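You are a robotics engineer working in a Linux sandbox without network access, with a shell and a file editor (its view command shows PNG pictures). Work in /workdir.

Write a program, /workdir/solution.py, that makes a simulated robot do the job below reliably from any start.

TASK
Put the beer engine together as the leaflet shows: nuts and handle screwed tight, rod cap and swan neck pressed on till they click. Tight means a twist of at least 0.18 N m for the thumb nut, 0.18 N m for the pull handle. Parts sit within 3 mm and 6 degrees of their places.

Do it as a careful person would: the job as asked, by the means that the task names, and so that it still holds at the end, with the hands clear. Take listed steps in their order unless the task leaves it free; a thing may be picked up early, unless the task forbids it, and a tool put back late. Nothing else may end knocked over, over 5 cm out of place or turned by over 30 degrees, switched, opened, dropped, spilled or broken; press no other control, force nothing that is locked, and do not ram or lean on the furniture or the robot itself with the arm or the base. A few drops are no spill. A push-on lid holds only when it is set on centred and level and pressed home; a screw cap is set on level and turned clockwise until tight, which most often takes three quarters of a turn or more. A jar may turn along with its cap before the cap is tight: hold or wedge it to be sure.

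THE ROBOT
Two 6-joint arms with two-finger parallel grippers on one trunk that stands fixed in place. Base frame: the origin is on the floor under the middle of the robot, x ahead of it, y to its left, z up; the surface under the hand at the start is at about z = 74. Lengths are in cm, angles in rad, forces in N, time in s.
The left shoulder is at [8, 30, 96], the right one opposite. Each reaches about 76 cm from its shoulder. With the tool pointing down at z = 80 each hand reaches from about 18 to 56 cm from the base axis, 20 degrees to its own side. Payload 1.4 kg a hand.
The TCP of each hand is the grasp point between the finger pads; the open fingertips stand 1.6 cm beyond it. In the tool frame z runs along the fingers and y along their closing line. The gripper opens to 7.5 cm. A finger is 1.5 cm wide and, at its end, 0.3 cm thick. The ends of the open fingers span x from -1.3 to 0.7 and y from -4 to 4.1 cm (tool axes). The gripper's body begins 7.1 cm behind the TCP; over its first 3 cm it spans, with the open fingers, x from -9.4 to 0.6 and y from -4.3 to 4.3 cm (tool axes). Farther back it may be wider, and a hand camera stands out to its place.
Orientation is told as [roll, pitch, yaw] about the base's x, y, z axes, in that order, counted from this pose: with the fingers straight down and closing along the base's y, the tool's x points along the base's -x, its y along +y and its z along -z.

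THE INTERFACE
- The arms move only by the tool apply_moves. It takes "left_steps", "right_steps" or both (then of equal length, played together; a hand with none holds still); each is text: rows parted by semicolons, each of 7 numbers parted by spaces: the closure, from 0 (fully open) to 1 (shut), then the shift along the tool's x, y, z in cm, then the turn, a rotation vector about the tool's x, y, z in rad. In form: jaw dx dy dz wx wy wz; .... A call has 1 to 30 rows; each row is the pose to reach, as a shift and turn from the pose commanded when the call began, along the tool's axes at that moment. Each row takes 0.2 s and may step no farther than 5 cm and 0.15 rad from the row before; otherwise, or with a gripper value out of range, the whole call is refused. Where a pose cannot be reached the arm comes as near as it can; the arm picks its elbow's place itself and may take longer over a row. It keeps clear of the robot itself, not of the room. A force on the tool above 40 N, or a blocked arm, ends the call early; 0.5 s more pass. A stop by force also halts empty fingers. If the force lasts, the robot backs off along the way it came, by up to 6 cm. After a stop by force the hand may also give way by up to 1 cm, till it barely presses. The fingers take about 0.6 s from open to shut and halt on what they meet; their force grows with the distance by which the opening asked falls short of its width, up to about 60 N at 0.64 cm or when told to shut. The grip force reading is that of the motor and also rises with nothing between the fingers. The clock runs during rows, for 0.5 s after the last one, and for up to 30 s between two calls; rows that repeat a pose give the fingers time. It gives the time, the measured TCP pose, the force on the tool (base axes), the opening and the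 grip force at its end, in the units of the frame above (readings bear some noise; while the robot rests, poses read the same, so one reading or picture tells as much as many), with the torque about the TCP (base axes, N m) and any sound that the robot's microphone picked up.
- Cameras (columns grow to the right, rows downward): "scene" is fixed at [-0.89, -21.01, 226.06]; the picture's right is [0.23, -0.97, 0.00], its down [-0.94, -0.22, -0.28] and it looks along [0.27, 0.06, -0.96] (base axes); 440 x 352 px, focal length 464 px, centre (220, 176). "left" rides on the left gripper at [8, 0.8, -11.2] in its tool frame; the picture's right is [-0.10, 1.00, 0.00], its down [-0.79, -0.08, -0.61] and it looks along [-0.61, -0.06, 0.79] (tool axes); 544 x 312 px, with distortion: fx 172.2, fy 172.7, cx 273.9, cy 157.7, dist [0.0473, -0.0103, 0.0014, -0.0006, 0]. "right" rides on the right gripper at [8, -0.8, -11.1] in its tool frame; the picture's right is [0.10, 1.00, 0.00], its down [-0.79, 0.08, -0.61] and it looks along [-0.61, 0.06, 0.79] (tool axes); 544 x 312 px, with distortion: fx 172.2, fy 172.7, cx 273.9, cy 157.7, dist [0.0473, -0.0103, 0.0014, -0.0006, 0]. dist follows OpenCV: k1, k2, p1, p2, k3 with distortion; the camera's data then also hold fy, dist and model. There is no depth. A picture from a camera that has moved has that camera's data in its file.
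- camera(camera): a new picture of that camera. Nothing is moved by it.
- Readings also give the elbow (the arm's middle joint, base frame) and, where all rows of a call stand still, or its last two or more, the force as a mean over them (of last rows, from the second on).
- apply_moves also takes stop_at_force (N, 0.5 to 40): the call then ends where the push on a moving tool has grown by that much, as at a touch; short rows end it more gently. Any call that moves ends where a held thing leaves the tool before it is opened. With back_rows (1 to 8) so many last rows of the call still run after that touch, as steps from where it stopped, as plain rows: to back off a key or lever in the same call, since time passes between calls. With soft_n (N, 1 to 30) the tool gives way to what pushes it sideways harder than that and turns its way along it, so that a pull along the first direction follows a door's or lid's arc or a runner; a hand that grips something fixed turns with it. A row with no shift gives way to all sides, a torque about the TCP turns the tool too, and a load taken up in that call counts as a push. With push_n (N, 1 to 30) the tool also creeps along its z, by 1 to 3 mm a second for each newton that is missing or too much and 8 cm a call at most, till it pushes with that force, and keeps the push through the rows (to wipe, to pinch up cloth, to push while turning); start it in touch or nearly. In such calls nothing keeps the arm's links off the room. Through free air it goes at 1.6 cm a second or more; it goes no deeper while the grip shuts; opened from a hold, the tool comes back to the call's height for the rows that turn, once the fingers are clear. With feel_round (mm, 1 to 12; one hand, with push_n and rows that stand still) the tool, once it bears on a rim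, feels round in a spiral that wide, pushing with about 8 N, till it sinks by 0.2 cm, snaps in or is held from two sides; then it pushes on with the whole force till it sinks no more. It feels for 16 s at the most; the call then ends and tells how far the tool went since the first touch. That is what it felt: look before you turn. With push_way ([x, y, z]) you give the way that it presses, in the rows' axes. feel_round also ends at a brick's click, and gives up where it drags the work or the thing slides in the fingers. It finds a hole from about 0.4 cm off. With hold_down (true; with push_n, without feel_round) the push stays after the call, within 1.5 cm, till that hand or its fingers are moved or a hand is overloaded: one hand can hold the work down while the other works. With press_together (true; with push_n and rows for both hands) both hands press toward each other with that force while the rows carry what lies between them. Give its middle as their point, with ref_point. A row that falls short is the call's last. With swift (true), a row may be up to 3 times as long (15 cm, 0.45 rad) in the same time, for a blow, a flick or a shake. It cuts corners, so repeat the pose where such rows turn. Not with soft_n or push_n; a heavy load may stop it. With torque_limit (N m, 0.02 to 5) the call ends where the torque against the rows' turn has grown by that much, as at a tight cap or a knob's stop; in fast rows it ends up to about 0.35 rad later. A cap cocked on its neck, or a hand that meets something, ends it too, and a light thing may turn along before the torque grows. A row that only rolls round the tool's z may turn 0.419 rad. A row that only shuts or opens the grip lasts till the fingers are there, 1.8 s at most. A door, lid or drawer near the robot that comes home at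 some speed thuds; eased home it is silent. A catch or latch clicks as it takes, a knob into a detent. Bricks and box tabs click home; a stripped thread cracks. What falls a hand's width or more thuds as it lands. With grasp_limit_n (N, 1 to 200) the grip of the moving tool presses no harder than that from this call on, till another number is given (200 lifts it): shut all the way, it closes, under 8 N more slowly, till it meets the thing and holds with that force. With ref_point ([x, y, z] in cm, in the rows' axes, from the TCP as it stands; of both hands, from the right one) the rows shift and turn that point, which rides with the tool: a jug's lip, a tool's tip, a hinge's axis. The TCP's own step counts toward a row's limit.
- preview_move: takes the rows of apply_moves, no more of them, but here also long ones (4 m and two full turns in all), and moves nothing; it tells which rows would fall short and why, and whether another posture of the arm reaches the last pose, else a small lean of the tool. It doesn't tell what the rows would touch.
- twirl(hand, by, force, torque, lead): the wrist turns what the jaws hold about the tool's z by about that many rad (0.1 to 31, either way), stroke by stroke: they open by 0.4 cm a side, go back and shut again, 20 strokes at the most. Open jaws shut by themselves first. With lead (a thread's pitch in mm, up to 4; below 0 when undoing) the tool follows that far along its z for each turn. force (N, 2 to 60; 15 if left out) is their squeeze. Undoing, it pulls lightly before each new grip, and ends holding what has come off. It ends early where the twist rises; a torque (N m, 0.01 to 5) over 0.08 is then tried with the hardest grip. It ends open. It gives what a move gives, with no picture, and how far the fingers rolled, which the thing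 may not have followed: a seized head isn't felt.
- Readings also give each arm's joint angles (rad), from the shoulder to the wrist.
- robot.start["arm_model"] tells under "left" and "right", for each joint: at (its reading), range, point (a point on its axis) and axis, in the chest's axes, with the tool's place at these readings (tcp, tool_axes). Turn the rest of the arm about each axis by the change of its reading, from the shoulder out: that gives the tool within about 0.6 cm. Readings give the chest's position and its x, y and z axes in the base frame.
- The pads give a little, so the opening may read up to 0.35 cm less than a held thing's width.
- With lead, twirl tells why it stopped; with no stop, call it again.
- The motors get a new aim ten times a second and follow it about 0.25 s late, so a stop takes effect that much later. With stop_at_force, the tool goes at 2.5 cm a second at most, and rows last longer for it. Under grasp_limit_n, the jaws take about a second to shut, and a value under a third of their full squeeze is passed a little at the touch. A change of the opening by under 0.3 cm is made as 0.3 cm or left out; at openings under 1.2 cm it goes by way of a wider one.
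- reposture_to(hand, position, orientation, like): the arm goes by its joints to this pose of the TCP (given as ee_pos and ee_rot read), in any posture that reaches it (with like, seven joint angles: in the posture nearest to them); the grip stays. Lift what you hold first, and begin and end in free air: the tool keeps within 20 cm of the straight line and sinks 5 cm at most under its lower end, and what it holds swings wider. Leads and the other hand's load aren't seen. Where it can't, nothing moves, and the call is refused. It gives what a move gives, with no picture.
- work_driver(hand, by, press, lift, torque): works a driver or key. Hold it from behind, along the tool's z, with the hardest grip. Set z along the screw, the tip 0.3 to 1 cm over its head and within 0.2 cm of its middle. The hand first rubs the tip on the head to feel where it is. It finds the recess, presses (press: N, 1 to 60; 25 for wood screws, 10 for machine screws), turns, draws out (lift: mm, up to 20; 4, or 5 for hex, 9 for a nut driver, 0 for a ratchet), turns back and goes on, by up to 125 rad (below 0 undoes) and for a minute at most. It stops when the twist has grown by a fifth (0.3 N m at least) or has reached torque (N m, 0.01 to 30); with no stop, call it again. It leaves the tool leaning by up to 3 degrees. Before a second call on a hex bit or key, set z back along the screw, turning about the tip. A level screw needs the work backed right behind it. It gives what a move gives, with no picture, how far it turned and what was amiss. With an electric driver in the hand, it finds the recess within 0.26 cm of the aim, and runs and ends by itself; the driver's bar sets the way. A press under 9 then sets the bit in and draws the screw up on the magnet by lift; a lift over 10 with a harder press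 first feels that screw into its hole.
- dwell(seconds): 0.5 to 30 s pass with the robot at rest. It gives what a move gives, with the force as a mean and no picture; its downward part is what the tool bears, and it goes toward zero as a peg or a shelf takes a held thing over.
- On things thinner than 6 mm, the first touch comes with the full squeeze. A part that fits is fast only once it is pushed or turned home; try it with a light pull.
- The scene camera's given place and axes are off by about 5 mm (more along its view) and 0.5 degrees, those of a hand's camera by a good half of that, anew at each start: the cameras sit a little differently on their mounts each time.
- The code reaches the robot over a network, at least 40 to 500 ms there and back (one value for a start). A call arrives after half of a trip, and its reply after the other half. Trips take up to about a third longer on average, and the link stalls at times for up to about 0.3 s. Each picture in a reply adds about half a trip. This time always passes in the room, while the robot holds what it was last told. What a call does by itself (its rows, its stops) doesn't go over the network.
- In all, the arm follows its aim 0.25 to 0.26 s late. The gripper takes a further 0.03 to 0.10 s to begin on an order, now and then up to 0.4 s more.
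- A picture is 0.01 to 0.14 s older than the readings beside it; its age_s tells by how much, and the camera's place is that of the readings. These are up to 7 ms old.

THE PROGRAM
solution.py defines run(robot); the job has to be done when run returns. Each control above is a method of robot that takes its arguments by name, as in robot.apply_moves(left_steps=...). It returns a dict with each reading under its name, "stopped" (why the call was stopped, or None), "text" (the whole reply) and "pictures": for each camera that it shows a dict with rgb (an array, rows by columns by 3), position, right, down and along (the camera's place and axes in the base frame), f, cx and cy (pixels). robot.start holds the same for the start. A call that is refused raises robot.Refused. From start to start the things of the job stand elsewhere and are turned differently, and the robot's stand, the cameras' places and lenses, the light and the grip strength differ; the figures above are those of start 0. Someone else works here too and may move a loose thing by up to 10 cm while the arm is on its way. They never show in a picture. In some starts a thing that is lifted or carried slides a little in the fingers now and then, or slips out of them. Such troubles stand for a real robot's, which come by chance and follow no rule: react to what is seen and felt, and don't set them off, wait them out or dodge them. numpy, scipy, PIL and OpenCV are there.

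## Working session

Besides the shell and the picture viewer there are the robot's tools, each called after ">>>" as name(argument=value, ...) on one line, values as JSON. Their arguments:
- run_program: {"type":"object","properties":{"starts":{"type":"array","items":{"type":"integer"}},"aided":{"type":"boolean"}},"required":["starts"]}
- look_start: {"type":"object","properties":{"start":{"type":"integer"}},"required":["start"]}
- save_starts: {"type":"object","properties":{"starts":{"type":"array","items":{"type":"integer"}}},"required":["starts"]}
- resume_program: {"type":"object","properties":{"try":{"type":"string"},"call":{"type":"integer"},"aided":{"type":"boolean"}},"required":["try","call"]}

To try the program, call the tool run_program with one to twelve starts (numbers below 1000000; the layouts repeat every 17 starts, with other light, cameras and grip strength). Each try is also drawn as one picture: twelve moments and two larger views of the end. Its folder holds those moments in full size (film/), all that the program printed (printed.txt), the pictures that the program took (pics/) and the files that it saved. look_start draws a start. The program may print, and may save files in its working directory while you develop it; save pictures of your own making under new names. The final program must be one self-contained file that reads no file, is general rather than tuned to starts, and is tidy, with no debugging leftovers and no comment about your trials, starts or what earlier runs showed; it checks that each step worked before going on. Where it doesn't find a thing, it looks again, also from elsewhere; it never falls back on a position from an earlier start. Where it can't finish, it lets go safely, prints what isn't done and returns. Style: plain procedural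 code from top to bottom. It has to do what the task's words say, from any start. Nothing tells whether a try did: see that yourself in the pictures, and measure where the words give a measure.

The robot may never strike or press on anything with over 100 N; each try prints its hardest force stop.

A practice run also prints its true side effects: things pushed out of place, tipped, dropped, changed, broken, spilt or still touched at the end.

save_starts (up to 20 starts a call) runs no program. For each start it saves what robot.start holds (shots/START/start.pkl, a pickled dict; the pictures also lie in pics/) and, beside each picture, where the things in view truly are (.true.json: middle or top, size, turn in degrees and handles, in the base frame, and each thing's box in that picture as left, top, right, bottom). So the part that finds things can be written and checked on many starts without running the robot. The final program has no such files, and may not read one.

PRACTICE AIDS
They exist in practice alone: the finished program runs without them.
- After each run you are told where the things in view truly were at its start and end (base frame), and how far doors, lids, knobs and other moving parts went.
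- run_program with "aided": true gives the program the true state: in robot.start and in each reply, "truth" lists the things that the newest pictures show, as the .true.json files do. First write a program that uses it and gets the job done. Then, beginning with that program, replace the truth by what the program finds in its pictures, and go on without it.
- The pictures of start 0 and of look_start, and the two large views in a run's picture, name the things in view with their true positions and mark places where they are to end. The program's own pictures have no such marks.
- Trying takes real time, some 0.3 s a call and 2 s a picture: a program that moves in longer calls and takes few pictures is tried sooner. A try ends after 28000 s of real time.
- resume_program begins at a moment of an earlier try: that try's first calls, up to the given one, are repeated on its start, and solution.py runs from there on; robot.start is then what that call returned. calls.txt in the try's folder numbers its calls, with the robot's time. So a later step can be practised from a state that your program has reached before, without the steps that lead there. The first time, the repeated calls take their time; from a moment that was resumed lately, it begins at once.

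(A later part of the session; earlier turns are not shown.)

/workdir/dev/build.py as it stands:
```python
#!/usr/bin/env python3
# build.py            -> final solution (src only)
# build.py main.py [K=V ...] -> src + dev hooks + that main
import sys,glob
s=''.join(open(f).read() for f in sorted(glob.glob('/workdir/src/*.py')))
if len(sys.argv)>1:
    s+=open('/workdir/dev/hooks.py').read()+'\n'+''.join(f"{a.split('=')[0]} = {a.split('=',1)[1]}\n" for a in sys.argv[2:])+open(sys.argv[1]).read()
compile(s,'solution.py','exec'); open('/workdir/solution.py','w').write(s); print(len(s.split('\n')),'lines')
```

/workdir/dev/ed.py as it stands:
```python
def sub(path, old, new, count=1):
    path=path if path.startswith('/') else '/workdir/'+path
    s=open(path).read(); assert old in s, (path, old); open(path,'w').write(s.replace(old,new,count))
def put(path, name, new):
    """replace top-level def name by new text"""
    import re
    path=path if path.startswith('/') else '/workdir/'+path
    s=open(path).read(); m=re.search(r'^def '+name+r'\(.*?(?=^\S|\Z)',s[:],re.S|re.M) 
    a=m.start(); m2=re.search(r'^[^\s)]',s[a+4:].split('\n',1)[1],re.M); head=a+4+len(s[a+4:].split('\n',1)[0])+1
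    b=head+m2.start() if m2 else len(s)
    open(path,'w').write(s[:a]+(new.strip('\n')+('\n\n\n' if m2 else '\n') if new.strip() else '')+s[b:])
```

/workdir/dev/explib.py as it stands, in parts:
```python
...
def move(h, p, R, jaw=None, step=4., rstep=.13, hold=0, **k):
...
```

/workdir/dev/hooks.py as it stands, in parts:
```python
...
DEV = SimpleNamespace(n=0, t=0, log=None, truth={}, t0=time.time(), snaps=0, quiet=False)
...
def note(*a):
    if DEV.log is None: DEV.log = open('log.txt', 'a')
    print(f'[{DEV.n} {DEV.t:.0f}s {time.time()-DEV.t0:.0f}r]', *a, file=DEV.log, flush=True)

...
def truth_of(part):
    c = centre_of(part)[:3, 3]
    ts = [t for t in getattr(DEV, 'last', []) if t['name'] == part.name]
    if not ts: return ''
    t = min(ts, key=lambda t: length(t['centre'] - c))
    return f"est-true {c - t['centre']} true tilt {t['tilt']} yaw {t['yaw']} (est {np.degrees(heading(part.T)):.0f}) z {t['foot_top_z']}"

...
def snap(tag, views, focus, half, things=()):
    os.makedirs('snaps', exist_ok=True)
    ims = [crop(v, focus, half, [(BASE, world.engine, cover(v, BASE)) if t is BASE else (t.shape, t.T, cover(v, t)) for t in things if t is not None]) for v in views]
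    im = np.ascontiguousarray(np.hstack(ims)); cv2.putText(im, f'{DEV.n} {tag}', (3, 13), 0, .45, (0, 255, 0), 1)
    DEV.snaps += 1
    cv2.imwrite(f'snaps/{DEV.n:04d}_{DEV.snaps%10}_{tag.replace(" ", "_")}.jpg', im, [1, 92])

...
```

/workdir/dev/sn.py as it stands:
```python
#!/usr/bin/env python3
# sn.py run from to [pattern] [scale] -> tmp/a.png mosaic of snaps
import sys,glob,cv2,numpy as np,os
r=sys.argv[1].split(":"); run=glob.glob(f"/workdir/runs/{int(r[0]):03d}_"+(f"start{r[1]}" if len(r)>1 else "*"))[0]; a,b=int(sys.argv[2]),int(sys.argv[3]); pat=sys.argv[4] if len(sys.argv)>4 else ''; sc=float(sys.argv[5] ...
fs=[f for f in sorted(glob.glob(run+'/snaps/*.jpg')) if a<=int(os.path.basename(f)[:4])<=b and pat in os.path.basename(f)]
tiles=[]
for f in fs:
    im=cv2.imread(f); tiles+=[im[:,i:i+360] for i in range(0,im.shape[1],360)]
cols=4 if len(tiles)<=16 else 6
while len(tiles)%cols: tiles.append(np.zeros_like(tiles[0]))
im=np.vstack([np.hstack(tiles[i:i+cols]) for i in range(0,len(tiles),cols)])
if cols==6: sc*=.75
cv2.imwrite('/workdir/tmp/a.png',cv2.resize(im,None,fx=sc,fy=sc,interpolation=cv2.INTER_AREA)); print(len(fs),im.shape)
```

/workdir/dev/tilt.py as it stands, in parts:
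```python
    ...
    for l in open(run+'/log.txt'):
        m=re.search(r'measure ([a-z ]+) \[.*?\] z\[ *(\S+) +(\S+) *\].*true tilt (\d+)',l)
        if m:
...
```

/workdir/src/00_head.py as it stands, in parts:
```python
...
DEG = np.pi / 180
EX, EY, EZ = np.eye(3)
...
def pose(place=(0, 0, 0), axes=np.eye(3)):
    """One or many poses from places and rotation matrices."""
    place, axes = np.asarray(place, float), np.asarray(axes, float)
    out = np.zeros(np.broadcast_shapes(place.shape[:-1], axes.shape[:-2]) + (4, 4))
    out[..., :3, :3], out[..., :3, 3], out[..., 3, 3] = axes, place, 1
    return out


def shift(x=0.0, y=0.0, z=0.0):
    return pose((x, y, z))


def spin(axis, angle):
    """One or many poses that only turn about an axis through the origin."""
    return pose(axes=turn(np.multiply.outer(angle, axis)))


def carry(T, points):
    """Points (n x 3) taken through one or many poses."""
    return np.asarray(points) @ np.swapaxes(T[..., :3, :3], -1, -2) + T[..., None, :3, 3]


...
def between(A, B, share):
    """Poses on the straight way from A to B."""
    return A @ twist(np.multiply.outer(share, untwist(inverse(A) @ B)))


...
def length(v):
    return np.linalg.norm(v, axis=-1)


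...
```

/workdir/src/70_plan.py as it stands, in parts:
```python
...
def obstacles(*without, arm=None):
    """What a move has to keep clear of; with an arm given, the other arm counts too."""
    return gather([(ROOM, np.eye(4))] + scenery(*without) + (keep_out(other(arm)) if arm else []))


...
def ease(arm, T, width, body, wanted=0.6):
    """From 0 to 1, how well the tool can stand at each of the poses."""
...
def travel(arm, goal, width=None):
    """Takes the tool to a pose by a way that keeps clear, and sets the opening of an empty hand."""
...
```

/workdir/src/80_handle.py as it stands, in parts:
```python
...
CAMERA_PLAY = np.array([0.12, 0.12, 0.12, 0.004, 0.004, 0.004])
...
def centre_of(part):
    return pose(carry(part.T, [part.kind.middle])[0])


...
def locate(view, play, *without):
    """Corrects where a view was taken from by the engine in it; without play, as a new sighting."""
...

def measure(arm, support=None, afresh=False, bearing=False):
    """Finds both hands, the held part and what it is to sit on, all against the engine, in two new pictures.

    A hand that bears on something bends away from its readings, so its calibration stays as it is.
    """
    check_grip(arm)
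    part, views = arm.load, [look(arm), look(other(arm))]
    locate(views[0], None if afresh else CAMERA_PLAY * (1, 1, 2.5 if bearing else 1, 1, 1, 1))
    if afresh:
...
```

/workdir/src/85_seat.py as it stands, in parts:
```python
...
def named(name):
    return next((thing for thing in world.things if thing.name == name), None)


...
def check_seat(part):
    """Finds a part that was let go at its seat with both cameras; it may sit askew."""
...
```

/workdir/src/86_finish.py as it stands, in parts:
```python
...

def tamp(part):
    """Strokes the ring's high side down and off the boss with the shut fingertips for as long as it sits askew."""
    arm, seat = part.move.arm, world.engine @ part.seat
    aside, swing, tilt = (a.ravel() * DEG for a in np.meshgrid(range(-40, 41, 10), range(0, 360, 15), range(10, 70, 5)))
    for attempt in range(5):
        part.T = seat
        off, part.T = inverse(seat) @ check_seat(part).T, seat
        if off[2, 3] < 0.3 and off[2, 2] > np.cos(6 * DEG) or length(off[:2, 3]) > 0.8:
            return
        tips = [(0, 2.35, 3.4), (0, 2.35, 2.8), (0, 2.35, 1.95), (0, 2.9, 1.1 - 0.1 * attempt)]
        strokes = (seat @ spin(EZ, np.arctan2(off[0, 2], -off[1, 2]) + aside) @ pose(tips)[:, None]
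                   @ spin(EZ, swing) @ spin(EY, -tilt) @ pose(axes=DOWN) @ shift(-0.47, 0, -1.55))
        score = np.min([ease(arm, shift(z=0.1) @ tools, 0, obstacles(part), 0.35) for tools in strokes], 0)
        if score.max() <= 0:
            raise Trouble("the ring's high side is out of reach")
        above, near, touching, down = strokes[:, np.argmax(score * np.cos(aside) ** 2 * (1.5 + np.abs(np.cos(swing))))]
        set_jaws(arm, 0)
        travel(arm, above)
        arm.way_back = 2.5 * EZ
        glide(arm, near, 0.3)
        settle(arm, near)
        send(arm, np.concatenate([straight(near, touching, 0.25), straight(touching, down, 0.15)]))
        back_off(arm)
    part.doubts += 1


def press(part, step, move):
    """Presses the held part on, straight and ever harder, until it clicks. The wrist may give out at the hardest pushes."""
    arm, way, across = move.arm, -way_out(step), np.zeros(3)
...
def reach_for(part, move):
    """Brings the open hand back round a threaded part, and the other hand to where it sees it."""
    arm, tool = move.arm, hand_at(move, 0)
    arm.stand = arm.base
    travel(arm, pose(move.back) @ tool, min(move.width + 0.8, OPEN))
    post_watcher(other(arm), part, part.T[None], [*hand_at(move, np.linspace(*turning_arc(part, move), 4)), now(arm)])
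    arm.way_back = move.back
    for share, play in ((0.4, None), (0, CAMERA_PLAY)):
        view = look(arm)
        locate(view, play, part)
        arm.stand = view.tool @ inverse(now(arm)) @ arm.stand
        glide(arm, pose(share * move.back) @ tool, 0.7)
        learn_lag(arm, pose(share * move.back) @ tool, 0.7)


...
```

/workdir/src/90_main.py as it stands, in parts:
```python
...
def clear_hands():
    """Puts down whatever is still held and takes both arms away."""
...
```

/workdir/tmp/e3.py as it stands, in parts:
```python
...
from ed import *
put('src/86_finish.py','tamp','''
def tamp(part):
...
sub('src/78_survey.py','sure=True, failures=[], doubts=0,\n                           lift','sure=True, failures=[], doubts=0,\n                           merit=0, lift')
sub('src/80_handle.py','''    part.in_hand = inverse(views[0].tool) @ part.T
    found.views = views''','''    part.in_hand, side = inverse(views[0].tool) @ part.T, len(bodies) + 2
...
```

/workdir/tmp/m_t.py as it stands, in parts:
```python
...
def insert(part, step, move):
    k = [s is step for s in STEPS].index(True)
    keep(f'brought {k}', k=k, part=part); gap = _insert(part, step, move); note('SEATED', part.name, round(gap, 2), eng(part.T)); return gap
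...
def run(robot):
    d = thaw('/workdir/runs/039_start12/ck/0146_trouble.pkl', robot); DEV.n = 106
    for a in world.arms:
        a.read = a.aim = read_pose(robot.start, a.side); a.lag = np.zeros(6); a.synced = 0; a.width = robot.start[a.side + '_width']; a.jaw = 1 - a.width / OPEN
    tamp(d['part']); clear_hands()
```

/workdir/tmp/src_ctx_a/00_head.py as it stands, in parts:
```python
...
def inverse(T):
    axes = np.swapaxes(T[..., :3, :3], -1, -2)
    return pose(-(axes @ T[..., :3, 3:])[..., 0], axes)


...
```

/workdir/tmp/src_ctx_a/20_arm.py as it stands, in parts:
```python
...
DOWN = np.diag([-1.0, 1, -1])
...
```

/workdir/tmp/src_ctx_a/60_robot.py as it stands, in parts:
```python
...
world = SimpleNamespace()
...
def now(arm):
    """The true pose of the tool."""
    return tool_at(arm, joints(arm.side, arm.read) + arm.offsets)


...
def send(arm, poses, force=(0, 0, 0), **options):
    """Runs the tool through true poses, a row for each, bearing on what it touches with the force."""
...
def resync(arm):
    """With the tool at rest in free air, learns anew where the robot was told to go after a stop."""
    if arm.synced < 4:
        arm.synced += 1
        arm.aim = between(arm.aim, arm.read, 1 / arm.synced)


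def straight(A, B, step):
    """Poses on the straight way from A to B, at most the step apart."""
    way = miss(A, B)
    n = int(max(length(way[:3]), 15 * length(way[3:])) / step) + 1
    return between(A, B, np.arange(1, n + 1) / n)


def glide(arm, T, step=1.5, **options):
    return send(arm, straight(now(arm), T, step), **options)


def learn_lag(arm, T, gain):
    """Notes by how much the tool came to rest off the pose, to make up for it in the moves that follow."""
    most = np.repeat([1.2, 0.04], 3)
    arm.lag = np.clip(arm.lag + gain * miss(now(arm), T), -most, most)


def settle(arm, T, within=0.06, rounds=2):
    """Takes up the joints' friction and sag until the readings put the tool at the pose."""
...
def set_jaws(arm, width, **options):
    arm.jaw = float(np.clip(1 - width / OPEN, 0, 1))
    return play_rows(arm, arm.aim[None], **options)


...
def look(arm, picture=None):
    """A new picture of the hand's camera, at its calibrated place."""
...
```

```bash
cd /workdir && cat runs/041_start12/log.txt | cut -c1-170
```

```text
[108 0s 135r] CHECK sealing ring [0.01 0.03 2.88] z[-0.9 16.5] yaw0.1 scores [0.42 0.22] est-true [ 0.04 -0.25 -0.18] true tilt 18 yaw -95.0 (est -90) z [76.0, 78.7]
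[109 212s 136r]   . l 1  at [-3.5  -2.26  7.35] F [-1  0  1] w 0.0  
[110 214s 137r]   . l 3  at [-1.79 -2.23  6.6 ] F [ 4 -1 -1] w 0.0  
[111 215s 137r]   . l 2  at [-1.68 -2.11  6.44] F [ 2 -1  0] w 0.0  
[112 216s 138r]   . l 1  at [-1.63 -2.19  6.23] F [0 0 0] w 0.0  
[113 216s 138r]   . l 1  at [-1.65 -2.23  6.14] F [-2  0  0] w 0.0  
[114 219s 140r]   . l 11  at [-1.6  -2.44  4.87] F [6 0 2] w 0.0  
[115 221s 141r]   . l 3  at [-1.5  -2.53  7.13] F [ 6 -1 -2] w 0.0  
[117 221s 143r] CHECK sealing ring [-0.08 -0.01  2.95] z[-4.6 15.9] yaw0.7 scores [0.54 0.44] est-true [-0.01 -0.15 -0.11] true tilt 17 yaw -94.0 (est -89) z [76.0, 78.6]
[118 223s 144r]   . l 1  at [-1.5  -2.53  7.1 ] F [3 0 0] w 0.0  
[119 225s 146r]   . l 9  at [-1.49 -2.89  6.73] F [-2  1  0] w 0.0  
[120 226s 147r]   . l 3  at [-1.49 -2.79  6.33] F [0 1 1] w 0.0  
[121 227s 147r]   . l 1  at [-1.47 -2.86  6.02] F [0 0 0] w 0.0  
[122 230s 150r]   . l 12  at [-1.45 -3.    4.75] F [0 0 2] w 0.0  
[123 232s 151r]   . l 3  at [-1.42 -3.    7.04] F [ 2  0 -2] w 0.0  
[125 232s 152r] CHECK sealing ring [-0.06 -0.02  2.95] z[-5.  15.3] yaw0.7 scores [0.54 0.39] est-true [-0.01 -0.16 -0.11] true tilt 17 yaw -94.0 (est -89) z [76.0, 78.6]
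[126 234s 154r]   . l 1  at [-1.41 -3.    7.02] F [ 1  0 -2] w 0.0  
[127 236s 156r]   . l 10  at [-1.8  -1.99  7.01] F [-5  0  0] w 0.0  
[128 237s 156r]   . l 3  at [-1.81 -2.1   6.23] F [ 9 -2 -2] w 0.0  
[129 238s 157r]   . l 1  at [-1.84 -2.02  6.17] F [-7  2  1] w 0.0  
[130 239s 158r]   . l 1  at [-1.92 -2.05  6.11] F [ 1  0 -1] w 0.0  
[131 242s 160r]   . l 12  at [-1.67 -2.31  4.83] F [5 0 3] w 0.0  
[132 243s 161r]   . l 3  at [-1.68 -2.27  7.15] F [ 1 -1 -2] w 0.0  
[134 243s 163r] CHECK sealing ring [-0.06  0.    2.95] z[-5.  15.8] yaw0.7 scores [0.51 0.43] est-true [ 0.01 -0.16 -0.11] true tilt 17 yaw -94.0 (est -89) z [76.0, 78.6]
[135 245s 164r]   . l 1  at [-1.69 -2.29  7.13] F [ 0  1 -1] w 0.0  
[136 246s 164r]   . l 2  at [-1.81 -2.01  6.87] F [-4  0  0] w 0.0  
[137 248s 165r]   . l 3  at [-1.96 -2.01  6.32] F [-4  1  0] w 0.0  
[138 248s 166r]   . l 1  at [-1.85 -2.05  6.06] F [1 0 1] w 0.0  
[139 249s 166r]   . l 1  at [-1.91 -2.14  5.94] F [ 5  0 -1] w 0.0  
[140 252s 169r]   . l 13  at [-1.73 -2.29  4.83] F [5 2 4] w 0.0  
[141 254s 170r]   . l 3  at [-1.71 -2.28  7.08] F [ 0  0 -2] w 0.0  
[143 254s 171r] CHECK sealing ring [-0.05  0.01  2.94] z[-5.  15.7] yaw0.7 scores [0.52 0.43] est-true [ 0.01 -0.18 -0.12] true tilt 17 yaw -94.0 (est -89) z [76.0, 78.6]
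[144 256s 172r]   . l 1  at [-1.71 -2.28  7.07] F [ 0  0 -2] w 0.0  
[145 257s 173r]   . l 2  at [-1.86 -1.97  6.85] F [-6  1  1] w 0.0  
[146 258s 174r]   . l 3  at [-1.84 -1.98  6.28] F [1 0 1] w 0.0  
[147 259s 175r]   . l 1  at [-1.95 -2.11  6.01] F [-7  1  0] w 0.0  
[148 260s 175r]   . l 1  at [-1.96 -2.02  5.93] F [ 6  0 -1] w 0.0  
[149 263s 178r]   . l 14  at [-1.75 -2.31  4.8 ] F [3 0 4] w 0.0  
[150 264s 180r]   . l 3  at [-1.74 -2.28  7.16] F [ 0  0 -1] w 0.0  
[151 269s 183r]   . l 20  at [-41.85 -30.71  32.21] F [ 1 -1  1] w 0.0  
[152 272s 185r]   . r 12  at [ 36.27 -31.29  31.57] F [ 1  0 -1] w 7.49  
```

```bash
cd /workdir && cat >> tmp/m_t.py <<'E'
_back_off = back_off
def back_off(arm):
    if arm.way_back is not None:
        part = named('sealing ring'); vs = [look(a) for a in world.arms]
        note('DOWN tip', carry(inverse(world.engine) @ now(arm), [(0.47, 0, 1.55)]), 'axes', (inverse(world.engine) @ now(arm))[:3, 1], (inverse(world.engine) @ now(arm))[:3, 2], truth_of(part))
        snap('down', vs, centre_of(part)[:3, 3], 4.5, [])
        DEV.k = getattr(DEV, 'k', 0) + 1
        if DEV.k == 2: _back_off(arm); raise SystemExit
    _back_off(arm)
E
python3 dev/build.py tmp/m_t.py RESUME=None LAST=0
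```

```text
2608 lines
```

>>> resume_program(try="039_start12", call=106, aided=true)

```text
start 12: the program ran to its end; ended at 233 s after 22 calls; force stops 0; side effects: none; picture: runs/042_start12/film.png
truly, at the start (base frame, cm): inlet poppet middle [27.7, 35.8, 75.3], turned -110.0 degrees; sealing ring middle [47.4, -25.2, 77.0], turned -92.0 degrees; pump cylinder middle [62.8, 24.8, 77.7], turned -123.0 degrees; piston middle [42.2, 20.7, 80.0], turned 71.0 degrees; cylinder head middle [31.6, -28.8, 75.3], turned -38.0 degrees; gland bush middle [32.9, 39.7, 75.1], turned -125.0 degrees; rocker arm middle [45.9, -49.7, 76.6], turned -178.0 degrees; pivot pin middle [45.9, -33.2, 76.8], turned -92.0 degrees; drip catcher middle [26.9, 15.9, 75.0], turned -70.0 degrees; pump clip middle [48.8, -13.9, 78.2], turned -142.0 degrees; thumb nut middle [45.7, 9.8, 74.8], turned 81.0 degrees; thumb nut middle [58.2, -20.2, 74.8], turned 101.0 degrees; rod cap middle [34.7, 32.3, 74.9], turned -96.0 degrees; swan neck middle [52.5, 33.0, 82.6], turned -90.0 degrees; pull handle middle [48.9, -39.3, 85.5], turned -92.0 degrees; peg board middle [47.2, -31.7, 75.7], turned -92.0 degrees
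truly, at the end (base frame, cm): inlet poppet middle [27.7, 35.8, 75.3], turned -110.0 degrees; sealing ring middle [57.1, -2.5, 77.3], turned -94.0 degrees; pump cylinder middle [62.8, 24.8, 77.7], turned -123.0 degrees; piston middle [42.2, 20.7, 80.0], turned 71.0 degrees; cylinder head middle [31.6, -28.8, 75.3], turned -38.0 degrees; gland bush middle [32.9, 39.7, 75.1], turned -125.0 degrees; rocker arm middle [45.9, -49.7, 76.6], turned -178.0 degrees; pivot pin middle [45.9, -33.2, 76.8], turned -92.0 degrees; pump clip middle [48.8, -13.9, 78.2], turned -142.0 degrees; thumb nut middle [45.7, 9.8, 74.8], turned 81.0 degrees; thumb nut middle [58.2, -20.2, 74.8], turned 101.0 degrees; swan neck middle [52.5, 33.0, 82.6], turned -90.0 degrees; pull handle middle [48.9, -39.3, 85.5], turned -92.0 degrees; peg board middle [47.2, -31.7, 75.7], turned -92.0 degrees; parts block middle [48.5, 36.0, 75.0], turned -90.0 degrees; leaflet middle [84.5, 33.1, 87.3], turned -91.0 degrees
```

```bash
cd /workdir && grep "DOWN\|CHECK" runs/042_start12/log.txt | cut -c1-230; python3 dev/sn.py 42:12 100 200
```

```text
[108 0s 2r] CHECK sealing ring [-0.06  0.01  2.99] z[-3.2 17.7] yaw0.5 scores [0.52 0.41] est-true [ 0.02 -0.17 -0.07] true tilt 18 yaw -95.0 (est -89) z [76.0, 78.7]
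[116 220s 10r] DOWN tip [[-0.33 -2.4   3.57]] axes [-0.35  0.94  0.01] [ 0.82  0.31 -0.49] est-true [-0.06 -0.24 -0.98] true tilt 17 yaw -94.0 (est -90) z [76.0, 78.6]
[119 222s 13r] CHECK sealing ring [-0.06 -0.04  2.95] z[-4.7 15.4] yaw0.7 scores [0.56 0.41] est-true [-0.03 -0.16 -0.11] true tilt 17 yaw -94.0 (est -89) z [76.0, 78.6]
[127 232s 21r] DOWN tip [[-0.65 -2.4   3.68]] axes [0.15 0.99 0.01] [ 0.83 -0.12 -0.55] est-true [-0.06 -0.24 -0.98] true tilt 17 yaw -94.0 (est -90) z [76.0, 78.6]
4 (720, 1440, 3)
```

View /workdir/tmp/a.png

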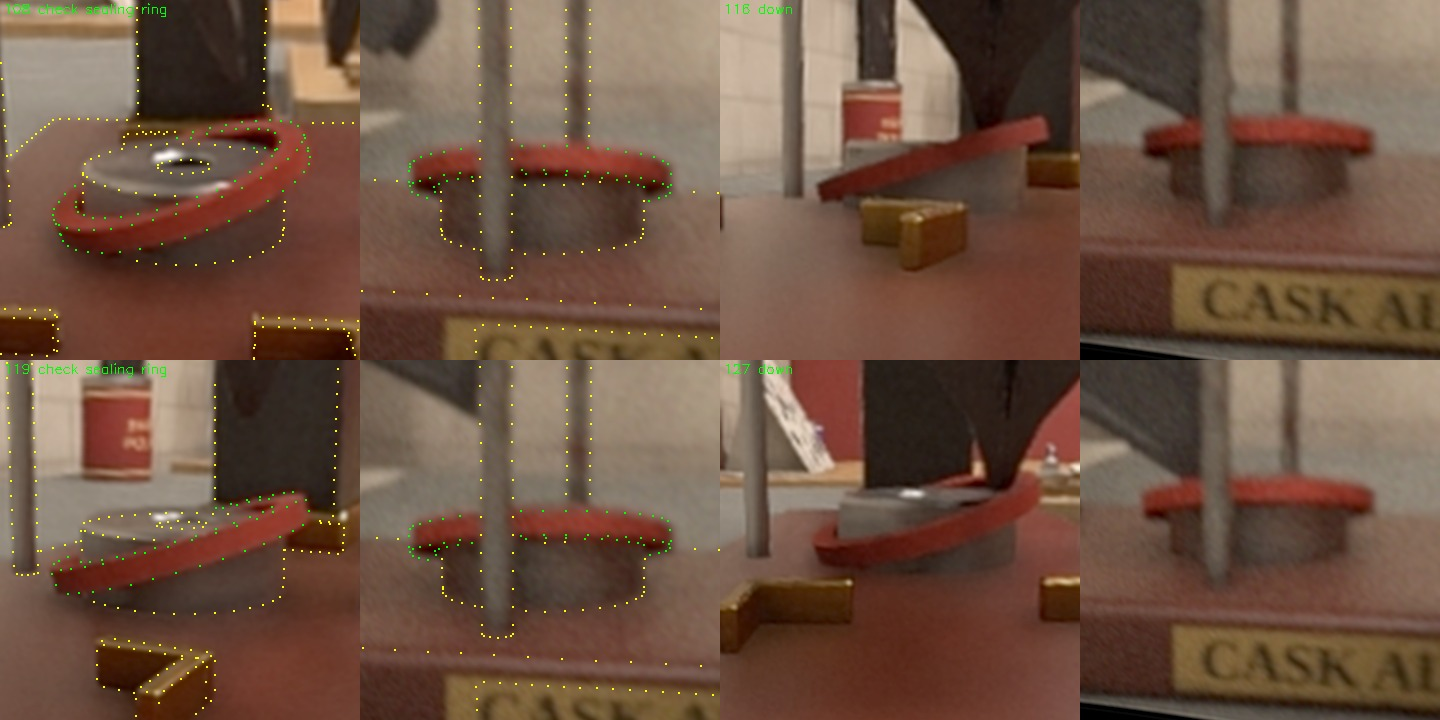

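```bash
cd /workdir && cat > tmp/e4.py <<'E'
import sys; sys.path.insert(0,'/workdir/dev')
from ed import *
sub('src/86_finish.py','tips = [(0, 2.35, 3.4), (0, 2.35, 2.8), (0, 2.35, 1.95), (0, 2.9, 1.1 - 0.1 * attempt)]','''wall = 2.65 + 0.1 * (-1) ** attempt * ((attempt + 1) // 2)
        tips = [(0, wall, 3.4), (0, wall, 2.7), (0, wall, 2.0), (0, wall + 0.3, 1.3)]''')
sub('src/86_finish.py','''        glide(arm, near, 0.3)
        settle(arm, near)
        send(arm, np.concatenate([straight(near, touching, 0.25), straight(touching, down, 0.15)]))
''','''        find_hand(arm, CAMERA_PLAY, part)
        glide(arm, near, 0.3)
        settle(arm, near)
        rows = np.concatenate([straight(near, touching, 0.25), straight(touching, down, 0.1)])
        send(arm, rows, np.outer(np.maximum(np.linspace(-1, 5 + attempt, len(rows)), 0), -EZ))
''')
sub('src/86_finish.py','''        view = look(arm)
        locate(view, play, part)
        arm.stand = view.tool @ inverse(now(arm)) @ arm.stand
''','''        find_hand(arm, play, part)
''')
sub('src/80_handle.py','''def measure(arm,''','''def find_hand(arm, play, *without):
    """Corrects where a hand is by the engine in a new picture of its camera."""
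    view = look(arm)
    locate(view, play, *without)
    arm.stand = view.tool @ inverse(now(arm)) @ arm.stand


def measure(arm,''')
E
python3 tmp/e4.py; python3 dev/build.py tmp/m_t.py RESUME=None LAST=0; grep "CHECK sealing" runs/039_start12/log.txt | sed 's/.*true tilt/tilt/' | tr '\n' ';'
```

```text
2616 lines
tilt 18 yaw -95.0 (est -89) z [76.0, 78.7];tilt 18 yaw -95.0 (est -89) z [76.0, 78.7];tilt 18 yaw -95.0 (est -89) z [76.0, 78.6];tilt 17 yaw -94.0 (est -89) z [76.0, 78.5];tilt 16 yaw -94.0 (est -90) z [76.2, 78.3];tilt 0 yaw -95.0 (est -90) z [76.2, 76.7];tilt 0 yaw -95.0 (est -90) z [76.2, 76.7];tilt 0 yaw -95.0 (est -90) z [76.2, 76.7];
```

>>> resume_program(try="039_start12", call=106, aided=true)

```text
start 12: the program ran to its end; ended at 234 s after 24 calls; force stops 0; side effects: none; picture: runs/043_start12/film.png
truly, at the start (base frame, cm): inlet poppet middle [27.7, 35.8, 75.3], turned -110.0 degrees; sealing ring middle [47.4, -25.2, 77.0], turned -92.0 degrees; pump cylinder middle [62.8, 24.8, 77.7], turned -123.0 degrees; piston middle [42.2, 20.7, 80.0], turned 71.0 degrees; cylinder head middle [31.6, -28.8, 75.3], turned -38.0 degrees; gland bush middle [32.9, 39.7, 75.1], turned -125.0 degrees; rocker arm middle [45.9, -49.7, 76.6], turned -178.0 degrees; pivot pin middle [45.9, -33.2, 76.8], turned -92.0 degrees; drip catcher middle [26.9, 15.9, 75.0], turned -70.0 degrees; pump clip middle [48.8, -13.9, 78.2], turned -142.0 degrees; thumb nut middle [45.7, 9.8, 74.8], turned 81.0 degrees; thumb nut middle [58.2, -20.2, 74.8], turned 101.0 degrees; rod cap middle [34.7, 32.3, 74.9], turned -96.0 degrees; swan neck middle [52.5, 33.0, 82.6], turned -90.0 degrees; pull handle middle [48.9, -39.3, 85.5],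 turned -92.0 degrees; peg board middle [47.2, -31.7, 75.7], turned -92.0 degrees
truly, at the end (base frame, cm): inlet poppet middle [27.7, 35.8, 75.3], turned -110.0 degrees; sealing ring middle [57.0, -2.5, 76.4], turned -92.0 degrees; piston middle [42.2, 20.7, 80.0], turned 71.0 degrees; cylinder head middle [31.6, -28.8, 75.3], turned -38.0 degrees; gland bush middle [32.9, 39.7, 75.1], turned -125.0 degrees; rocker arm middle [45.9, -49.7, 76.6], turned -178.0 degrees; pivot pin middle [45.9, -33.2, 76.8], turned -92.0 degrees; pump clip middle [48.8, -13.9, 78.2], turned -142.0 degrees; thumb nut middle [45.7, 9.8, 74.8], turned 81.0 degrees; thumb nut middle [58.2, -20.2, 74.8], turned 101.0 degrees; swan neck middle [52.5, 33.0, 82.6], turned -90.0 degrees; pull handle middle [48.9, -39.3, 85.5], turned -92.0 degrees; peg board middle [47.2, -31.7, 75.7], turned -92.0 degrees; parts block middle [48.5, 36.0, 75.0], turned -90.0 degrees
```

```bash
cd /workdir && cat runs/043_start12/log.txt | cut -c1-200; python3 dev/sn.py 43:12 100 200
```

```text
[108 0s 2r] CHECK sealing ring [-0.06  0.01  2.99] z[-3.2 17.7] yaw0.5 scores [0.52 0.41] est-true [ 0.02 -0.17 -0.07] true tilt 18 yaw -95.0 (est -89) z [76.0, 78.7]
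[109 212s 4r]   . l 1  at [-3.49 -2.26  7.37] F [-1  0  0] w 0.0  
[110 214s 4r]   . l 3  at [-1.5  -2.31  6.88] F [0 0 0] w 0.0  
[112 216s 6r]   . l 4  at [-1.36 -2.68  5.77] F [-6  1  0] w 0.0  
[113 216s 7r]   . l 1  at [-1.41 -2.55  6.01] F [-1  1 -1] w 0.0  
[114 217s 7r]   . l 1  at [-1.44 -2.36  6.27] F [-3  0  0] w 0.0  
[115 220s 10r]   . l 11  at [-1.44 -2.06  4.83] F [-1  0  4] w 0.0  
[117 220s 11r] DOWN tip [[-0.43 -2.21  3.58]] axes [0.17 0.99 0.03] [ 0.81 -0.12 -0.57] est-true [-0.06 -0.24 -0.98] true tilt 16 yaw -94.0 (est -90) z [76.0, 78.5]
[118 222s 12r]   . l 3  at [-1.38 -2.05  7.2 ] F [-2  0 -2] w 0.0  
[120 222s 13r] CHECK sealing ring [-0.06  0.01  2.96] z[-3.1 16.9] yaw0.5 scores [0.53 0.43] est-true [ 0.01 -0.17 -0.1 ] true tilt 17 yaw -94.0 (est -89) z [76.0, 78.5]
[121 224s 14r]   . l 1  at [-1.38 -2.05  7.2 ] F [ 0  1 -1] w 0.0  
[122 226s 16r]   . l 8  at [-1.49 -3.09  6.45] F [ 2  0 -2] w 0.0  
[124 227s 17r]   . l 3  at [-1.51 -2.93  6.15] F [0 0 2] w 0.0  
[125 228s 18r]   . l 1  at [-1.4  -2.98  5.92] F [1 0 2] w 0.0  
[126 229s 18r]   . l 1  at [-1.42 -2.82  6.  ] F [-2  1  1] w 0.0  
[127 232s 21r]   . l 11  at [-1.51 -2.69  4.69] F [1 0 8] w 0.0  
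[129 232s 21r] DOWN tip [[-0.46 -2.3   3.53]] axes [-0.35  0.93  0.02] [ 0.81  0.32 -0.5 ] est-true [ 0.04 -0.24 -0.08] true tilt 0 yaw -92.0 (est -90) z [76.2, 76.7]
[130 234s 22r]   . l 3  at [-1.39 -2.65  6.97] F [ 1  0 -4] w 0.0  
4 (720, 1440, 3)
```

View /workdir/tmp/a.png

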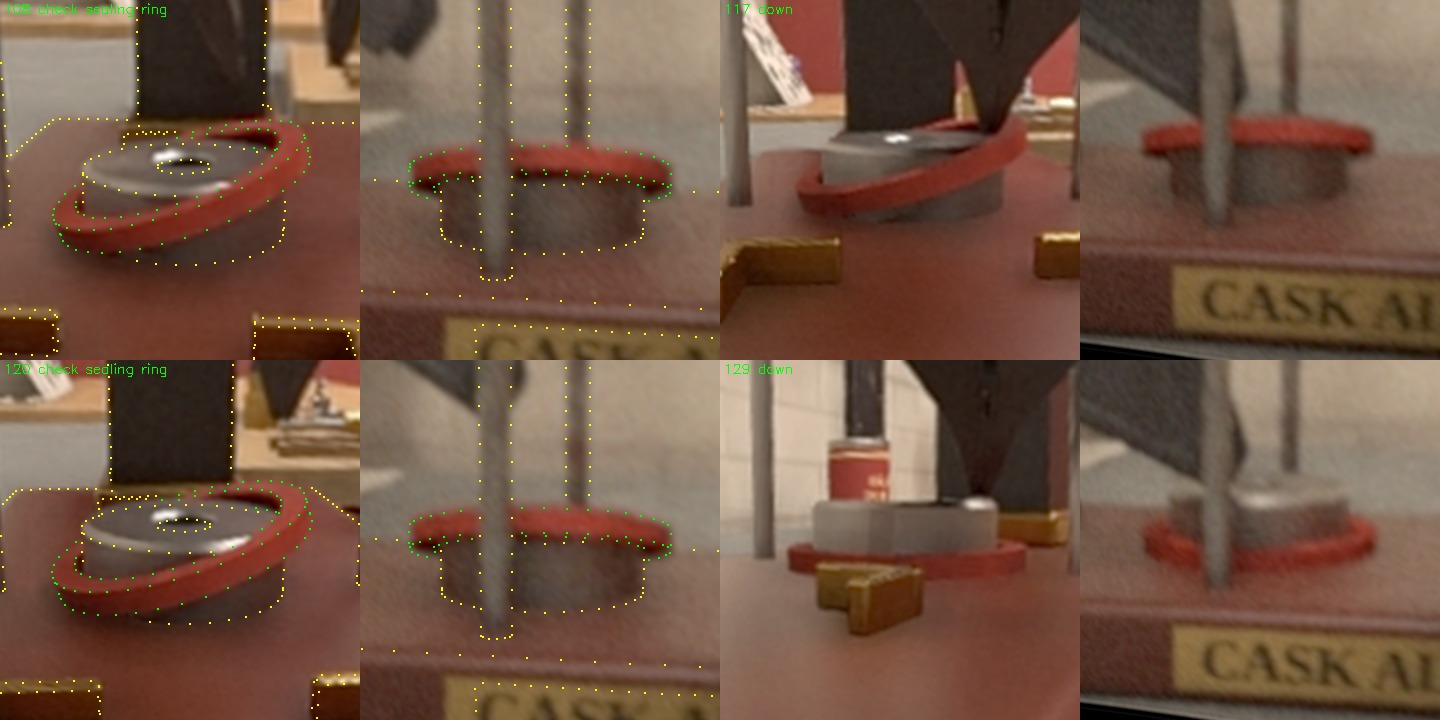

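```bash
cd /workdir && python3 - <<'E'
import sys; sys.path.insert(0,'/workdir/dev')
from ed import *
sub('src/86_finish.py','''        settle(arm, near)
''','''        learn_lag(arm, near, 0.7)
''')
sub('tmp/m_t.py',"    tamp(d['part']); clear_hands()","""    a = world.arms[0]
    for dz in (1.5, -1, 1): glide(a, shift(z=dz) @ now(a)); resync(a)
    tamp(d['part']); clear_hands()""")
sub('tmp/m_t.py',"DEV.k == 2","DEV.k == 5")
E
python3 dev/build.py tmp/m_t.py RESUME=None LAST=0
```

```text
2618 lines
```

>>> resume_program(try="039_start12", call=106, aided=true)

```text
start 12: the program ran to its end; ended at 250 s after 37 calls; force stops 0; side effects: none; picture: runs/044_start12/film.png
truly, at the start (base frame, cm): inlet poppet middle [27.7, 35.8, 75.3], turned -110.0 degrees; sealing ring middle [47.4, -25.2, 77.0], turned -92.0 degrees; pump cylinder middle [62.8, 24.8, 77.7], turned -123.0 degrees; piston middle [42.2, 20.7, 80.0], turned 71.0 degrees; cylinder head middle [31.6, -28.8, 75.3], turned -38.0 degrees; gland bush middle [32.9, 39.7, 75.1], turned -125.0 degrees; rocker arm middle [45.9, -49.7, 76.6], turned -178.0 degrees; pivot pin middle [45.9, -33.2, 76.8], turned -92.0 degrees; drip catcher middle [26.9, 15.9, 75.0], turned -70.0 degrees; pump clip middle [48.8, -13.9, 78.2], turned -142.0 degrees; thumb nut middle [45.7, 9.8, 74.8], turned 81.0 degrees; thumb nut middle [58.2, -20.2, 74.8], turned 101.0 degrees; rod cap middle [34.7, 32.3, 74.9], turned -96.0 degrees; swan neck middle [52.5, 33.0, 82.6], turned -90.0 degrees; pull handle middle [48.9, -39.3, 85.5], turned -92.0 degrees; peg board middle [47.2, -31.7, 75.7], turned -92.0 degrees
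truly, at the end (base frame, cm): inlet poppet middle [27.7, 35.8, 75.3], turned -110.0 degrees; sealing ring middle [57.0, -2.6, 76.4], turned -92.0 degrees; pump cylinder middle [62.8, 24.8, 77.7], turned -123.0 degrees; piston middle [42.2, 20.7, 80.0], turned 71.0 degrees; cylinder head middle [31.6, -28.8, 75.3], turned -38.0 degrees; gland bush middle [32.9, 39.7, 75.1], turned -125.0 degrees; rocker arm middle [45.9, -49.7, 76.6], turned -178.0 degrees; pivot pin middle [45.9, -33.2, 76.8], turned -92.0 degrees; drip catcher middle [26.9, 15.9, 75.0], turned -70.0 degrees; pump clip middle [48.8, -13.9, 78.2], turned -142.0 degrees; thumb nut middle [58.2, -20.2, 74.8], turned 101.0 degrees; rod cap middle [34.7, 32.3, 74.9], turned -96.0 degrees; swan neck middle [52.5, 33.0, 82.6], turned -90.0 degrees; pull handle middle [48.9, -39.3, 85.5], turned -92.0 degrees; parts block middle [48.5, 36.0, 75.0], turned -90.0 degrees; peg board middle [47.2, -31.7, 75.7], turned -92.0 degrees
```

```bash
cd /workdir && cat runs/044_start12/log.txt | cut -c1-170
```

```text
[107 211s 1r]   . l 2  at [-3.55 -2.31  8.55] F [0 0 0] w 1.47  
[108 212s 2r]   . l 1  at [-3.53 -2.29  7.8 ] F [-9  1  0] w 1.47  
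[109 213s 3r]   . l 1  at [-3.57 -2.33  8.71] F [-1  0 -2] w 1.47  
[111 213s 4r] CHECK sealing ring [-0.08  0.01  3.  ] z[-3.3 17.6] yaw0.5 scores [0.55 0.41] est-true [ 0.03 -0.14 -0.06] true tilt 18 yaw -95.0 (est -89) z [76.0, 78.7]
[112 215s 6r]   . l 1  at [-3.52 -2.3   9.04] F [0 0 0] w 0.0  
[113 216s 7r]   . l 3  at [-1.42 -2.49  6.87] F [ 4 -2  0] w 0.0  
[115 218s 8r]   . l 3  at [-1.45 -2.49  5.96] F [ 4  0 -1] w 0.0  
[116 221s 11r]   . l 11  at [-1.44 -2.17  4.77] F [-5  1  5] w 0.0  
[118 221s 12r] DOWN tip [[-0.46 -2.35  3.54]] axes [0.17 0.99 0.03] [ 0.81 -0.12 -0.57] est-true [-0.06 -0.24 -0.98] true tilt 16 yaw -94.0 (est -90) z [76.0, 78.5]
[119 222s 13r]   . l 3  at [-1.4  -2.22  7.29] F [ 0 -1 -2] w 0.0  
[121 222s 14r] CHECK sealing ring [-0.07 -0.    2.95] z[-3.4 16.3] yaw0.5 scores [0.56 0.42] est-true [ 0.   -0.16 -0.11] true tilt 17 yaw -94.0 (est -89) z [76.0, 78.5]
[122 224s 15r]   . l 1  at [-1.41 -2.22  7.26] F [2 0 0] w 0.0  
[123 227s 16r]   . l 9  at [-1.51 -3.02  6.59] F [ 2 -1 -1] w 0.0  
[125 228s 18r]   . l 4  at [-1.49 -2.95  6.09] F [0 0 0] w 0.0  
[126 231s 21r]   . l 11  at [-1.69 -2.7   4.78] F [-3  1 23] w 0.0  
[128 231s 22r] DOWN tip [[-0.58 -2.25  3.71]] axes [-0.39  0.92  0.01] [ 0.83  0.36 -0.43] est-true [-0.06 -0.24 -0.98] true tilt 16 yaw -94.0 (est -90) z [76.0, 78.5]
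[129 233s 23r]   . l 3  at [-1.7  -2.83  7.  ] F [ 1 -1  1] w 0.0  
[131 233s 24r] CHECK sealing ring [-0.05 -0.02  2.93] z[-3.9 15.6] yaw0.5 scores [0.69 0.43] est-true [-0.01 -0.18 -0.13] true tilt 16 yaw -94.0 (est -89) z [76.0, 78.5]
[132 235s 25r]   . l 1  at [-1.7  -2.81  7.03] F [ 3 -1 -1] w 0.0  
[133 236s 26r]   . l 2  at [-1.36 -3.19  6.76] F [1 0 0] w 0.0  
[135 238s 27r]   . l 4  at [-1.42 -3.25  5.94] F [-3  2  2] w 0.0  
[136 240s 29r]   . l 11  at [-2.01 -4.27  3.22] F [-1  1  6] w 0.0  
[138 240s 30r] DOWN tip [[-0.91 -3.82  2.09]] axes [-0.41  0.91 -0.04] [ 0.81  0.35 -0.47] est-true [ 0.04 -0.14 -0.08] true tilt 0 yaw -92.0 (est -90) z [76.2, 76.7]
[139 242s 31r]   . l 3  at [-2.05 -4.21  5.66] F [ 0  0 -2] w 0.0  
[141 242s 33r] CHECK sealing ring [0.04 0.01 2.05] z[-0.   0.1] yaw-0.0 scores [0.52 0.33] est-true [ 0.05 -0.18 -0.1 ] true tilt 0 yaw -92.0 (est -90) z [76.2, 76.7]
[142 247s 35r]   . l 18  at [-41.97 -30.79  31.94] F [2 1 1] w 0.0  
[143 250s 37r]   . r 12  at [ 36.17 -31.43  32.01] F [ 1  2 -1] w 7.49  
```

```bash
cd /workdir && cat > tmp/e5.py <<'E'
import sys; sys.path.insert(0,'/workdir/dev')
from ed import *
put('src/86_finish.py','tamp','''
def tamp(part):
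    """Strokes the ring's high side down with the shut fingers, best laid across its wall, for as long as it sits askew."""
    arm, seat = part.move.arm, world.engine @ part.seat
    aside, swing, tilt = (a.ravel() * DEG for a in np.meshgrid(range(-40, 41, 10), range(0, 360, 15), range(10, 70, 5)))
    for attempt in range(6):
        part.T = seat
        off, part.T = inverse(seat) @ check_seat(part).T, seat
        if off[2, 3] < 0.3 and off[2, 2] > np.cos(6 * DEG) or length(off[:2, 3]) > 0.8:
            return
        wall = 2.82 + 0.07 * (-1) ** attempt * ((attempt + 1) // 2) + 0.3 * np.maximum(np.sin(swing), 0)
        tips = pose(np.outer(wall, EY)) @ pose([(0, 0, 3.4), (0, 0, 2.7), (0, 0.1, 1)])[:, None]
        strokes = (seat @ spin(EZ, np.arctan2(off[0, 2], -off[1, 2]) + aside) @ tips
                   @ spin(EZ, swing) @ spin(EY, -tilt) @ pose(axes=DOWN) @ shift(-0.47, 0, -1.55))
        score = np.min([ease(arm, shift(z=0.1) @ tools, 0, obstacles(part), 0.35) for tools in strokes], 0)
        if score.max() <= 0:
            break
        above, near, down = strokes[:, np.argmax(score * np.cos(aside) * (1.3 + np.sin(swing)))]
        set_jaws(arm, 0)
        travel(arm, above)
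        arm.way_back = 2.5 * EZ
        find_hand(arm, CAMERA_PLAY, part)
        glide(arm, near, 0.3)
        learn_lag(arm, near, 0.7)
        send(arm, between(near, down, np.linspace(0, 1, 12)), np.outer(np.maximum(np.linspace(-2, 3, 12), 0), -EZ))
        back_off(arm)
    part.doubts += 1
''')
E
python3 tmp/e5.py; python3 dev/build.py tmp/m_t.py RESUME=None LAST=0
```

```text
2617 lines
```

>>> resume_program(try="039_start12", call=106, aided=true)

```text
start 12: the program ran to its end; ended at 260 s after 53 calls; force stops 0; side effects: none; picture: runs/045_start12/film.png
truly, at the start (base frame, cm): inlet poppet middle [27.7, 35.8, 75.3], turned -110.0 degrees; sealing ring middle [47.4, -25.2, 77.0], turned -92.0 degrees; pump cylinder middle [62.8, 24.8, 77.7], turned -123.0 degrees; piston middle [42.2, 20.7, 80.0], turned 71.0 degrees; cylinder head middle [31.6, -28.8, 75.3], turned -38.0 degrees; gland bush middle [32.9, 39.7, 75.1], turned -125.0 degrees; rocker arm middle [45.9, -49.7, 76.6], turned -178.0 degrees; pivot pin middle [45.9, -33.2, 76.8], turned -92.0 degrees; drip catcher middle [26.9, 15.9, 75.0], turned -70.0 degrees; pump clip middle [48.8, -13.9, 78.2], turned -142.0 degrees; thumb nut middle [45.7, 9.8, 74.8], turned 81.0 degrees; thumb nut middle [58.2, -20.2, 74.8], turned 101.0 degrees; rod cap middle [34.7, 32.3, 74.9], turned -96.0 degrees; swan neck middle [52.5, 33.0, 82.6], turned -90.0 degrees; pull handle middle [48.9, -39.3, 85.5], turned -92.0 degrees; peg board middle [47.2, -31.7, 75.7], turned -92.0 degrees
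truly, at the end (base frame, cm): inlet poppet middle [27.7, 35.8, 75.3], turned -110.0 degrees; sealing ring middle [57.1, -2.5, 77.3], turned -94.0 degrees; pump cylinder middle [62.8, 24.8, 77.7], turned -123.0 degrees; piston middle [42.2, 20.7, 80.0], turned 71.0 degrees; cylinder head middle [31.6, -28.8, 75.3], turned -38.0 degrees; gland bush middle [32.9, 39.7, 75.1], turned -125.0 degrees; rocker arm middle [45.9, -49.7, 76.6], turned -178.0 degrees; pivot pin middle [45.9, -33.2, 76.8], turned -92.0 degrees; pump clip middle [48.8, -13.9, 78.2], turned -142.0 degrees; thumb nut middle [45.7, 9.8, 74.8], turned 81.0 degrees; thumb nut middle [58.2, -20.2, 74.8], turned 101.0 degrees; swan neck middle [52.5, 33.0, 82.6], turned -90.0 degrees; pull handle middle [48.9, -39.3, 85.5], turned -92.0 degrees; peg board middle [47.2, -31.7, 75.7], turned -92.0 degrees; parts block middle [48.5, 36.0, 75.0], turned -90.0 degrees
```

```bash
cd /workdir && cat runs/045_start12/log.txt | cut -c1-150 | tail -n +6
```

```text
[113 216s 7r]   . l 3  at [-1.46 -2.56  6.96] F [-2  0  0] w 0.0  
[115 218s 8r]   . l 4  at [-1.5  -2.66  5.93] F [-6  3  0] w 0.0  
[116 221s 11r]   . l 12  at [-1.24 -2.09  4.83] F [-1  2  6] w 0.0  
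[118 221s 12r] DOWN tip [[-0.22 -2.24  3.65]] axes [0.17 0.99 0.03] [ 0.82 -0.12 -0.57] est-true [-0.06 -0.24 -0.98] true tilt 17 yaw -94.0 (est -90) 
[119 223s 13r]   . l 3  at [-1.16 -2.2   7.35] F [-1  0 -2] w 0.0  
[121 223s 14r] CHECK sealing ring [-0.08 -0.    2.95] z[-3.6 16.3] yaw0.5 scores [0.56 0.43] est-true [ 0.01 -0.15 -0.11] true tilt 17 yaw -94.0 (est 
[122 225s 15r]   . l 1  at [-1.17 -2.2   7.37] F [ 0  0 -1] w 0.0  
[123 226s 16r]   . l 2  at [-1.35 -2.75  6.78] F [ 5 -1 -1] w 0.0  
[125 227s 17r]   . l 3  at [-1.32 -2.59  6.19] F [1 0 0] w 0.0  
[126 230s 20r]   . l 12  at [-1.11 -1.98  4.84] F [5 1 8] w 0.0  
[128 230s 21r] DOWN tip [[-0.06 -2.08  3.61]] axes [0.13 0.99 0.04] [ 0.82 -0.09 -0.56] est-true [-0.06 -0.24 -0.98] true tilt 16 yaw -94.0 (est -90) 
[129 232s 22r]   . l 3  at [-1.12 -2.09  7.09] F [ 0  1 -1] w 0.0  
[131 232s 24r] CHECK sealing ring [-0.06 -0.02  2.94] z[-3.9 16. ] yaw0.6 scores [0.55 0.46] est-true [-0.01 -0.16 -0.12] true tilt 17 yaw -94.0 (est 
[132 234s 24r]   . l 1  at [-1.12 -2.1   7.06] F [ 0  0 -1] w 0.0  
[133 235s 25r]   . l 3  at [-2.16 -2.49  7.02] F [1 0 1] w 0.0  
[135 237s 27r]   . l 4  at [-2.15 -2.43  6.16] F [-9  3  1] w 0.0  
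[136 240s 29r]   . l 12  at [-2.63 -2.62  3.96] F [-6  2  0] w 0.0  
[138 240s 30r] DOWN tip [[-1.79 -2.81  2.62]] axes [ 0.19  0.98 -0.02] [ 0.73 -0.15 -0.66] est-true [-0.06 -0.24 -0.98] true tilt 17 yaw -94.0 (est -9
[139 241s 30r]   . l 3  at [-2.65 -2.68  6.45] F [-6  1  0] w 0.0  
[141 241s 32r] CHECK sealing ring [-0.07 -0.    2.94] z[-3.8 15.7] yaw0.5 scores [0.57 0.44] est-true [ 0.   -0.16 -0.12] true tilt 17 yaw -94.0 (est 
[142 243s 33r]   . l 1  at [-2.67 -2.65  6.51] F [ 0  1 -1] w 0.0  
[143 244s 34r]   . l 3  at [-1.29 -2.56  6.7 ] F [ 8 -3 -1] w 0.0  
[145 246s 35r]   . l 3  at [-1.29 -2.62  6.  ] F [ 4 -1  0] w 0.0  
[146 249s 37r]   . l 12  at [-1.14 -2.12  4.84] F [1 0 5] w 0.0  
[148 249s 38r] DOWN tip [[-0.12 -2.22  3.63]] axes [0.12 0.99 0.03] [ 0.82 -0.08 -0.57] est-true [-0.06 -0.24 -0.98] true tilt 16 yaw -94.0 (est -90) 
[149 250s 39r]   . l 3  at [-1.2  -2.14  7.47] F [ 7 -2 -1] w 0.0  
[151 250s 40r] CHECK sealing ring [-0.07 -0.02  2.93] z[-3.6 16.2] yaw0.5 scores [0.54 0.45] est-true [-0.01 -0.16 -0.13] true tilt 17 yaw -94.0 (est 
[152 252s 42r]   . l 1  at [-1.21 -2.14  7.43] F [ 2 -1  0] w 0.0  
[153 253s 42r]   . l 2  at [-1.46 -2.82  6.91] F [-4  1  1] w 0.0  
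[155 255s 44r]   . l 4  at [-1.44 -2.8   6.28] F [-4  2  0] w 0.0  
[156 258s 46r]   . l 12  at [-1.81 -3.11  3.75] F [-4  1  1] w 0.0  
[158 258s 47r] DOWN tip [[-0.85 -3.26  2.5 ]] axes [ 0.13  0.99 -0.02] [ 0.8  -0.11 -0.59] est-true [-0.06 -0.24 -0.98] true tilt 17 yaw -94.0 (est -9
[159 260s 47r]   . l 3  at [-1.87 -3.01  6.12] F [-4  0 -1] w 0.0  
```

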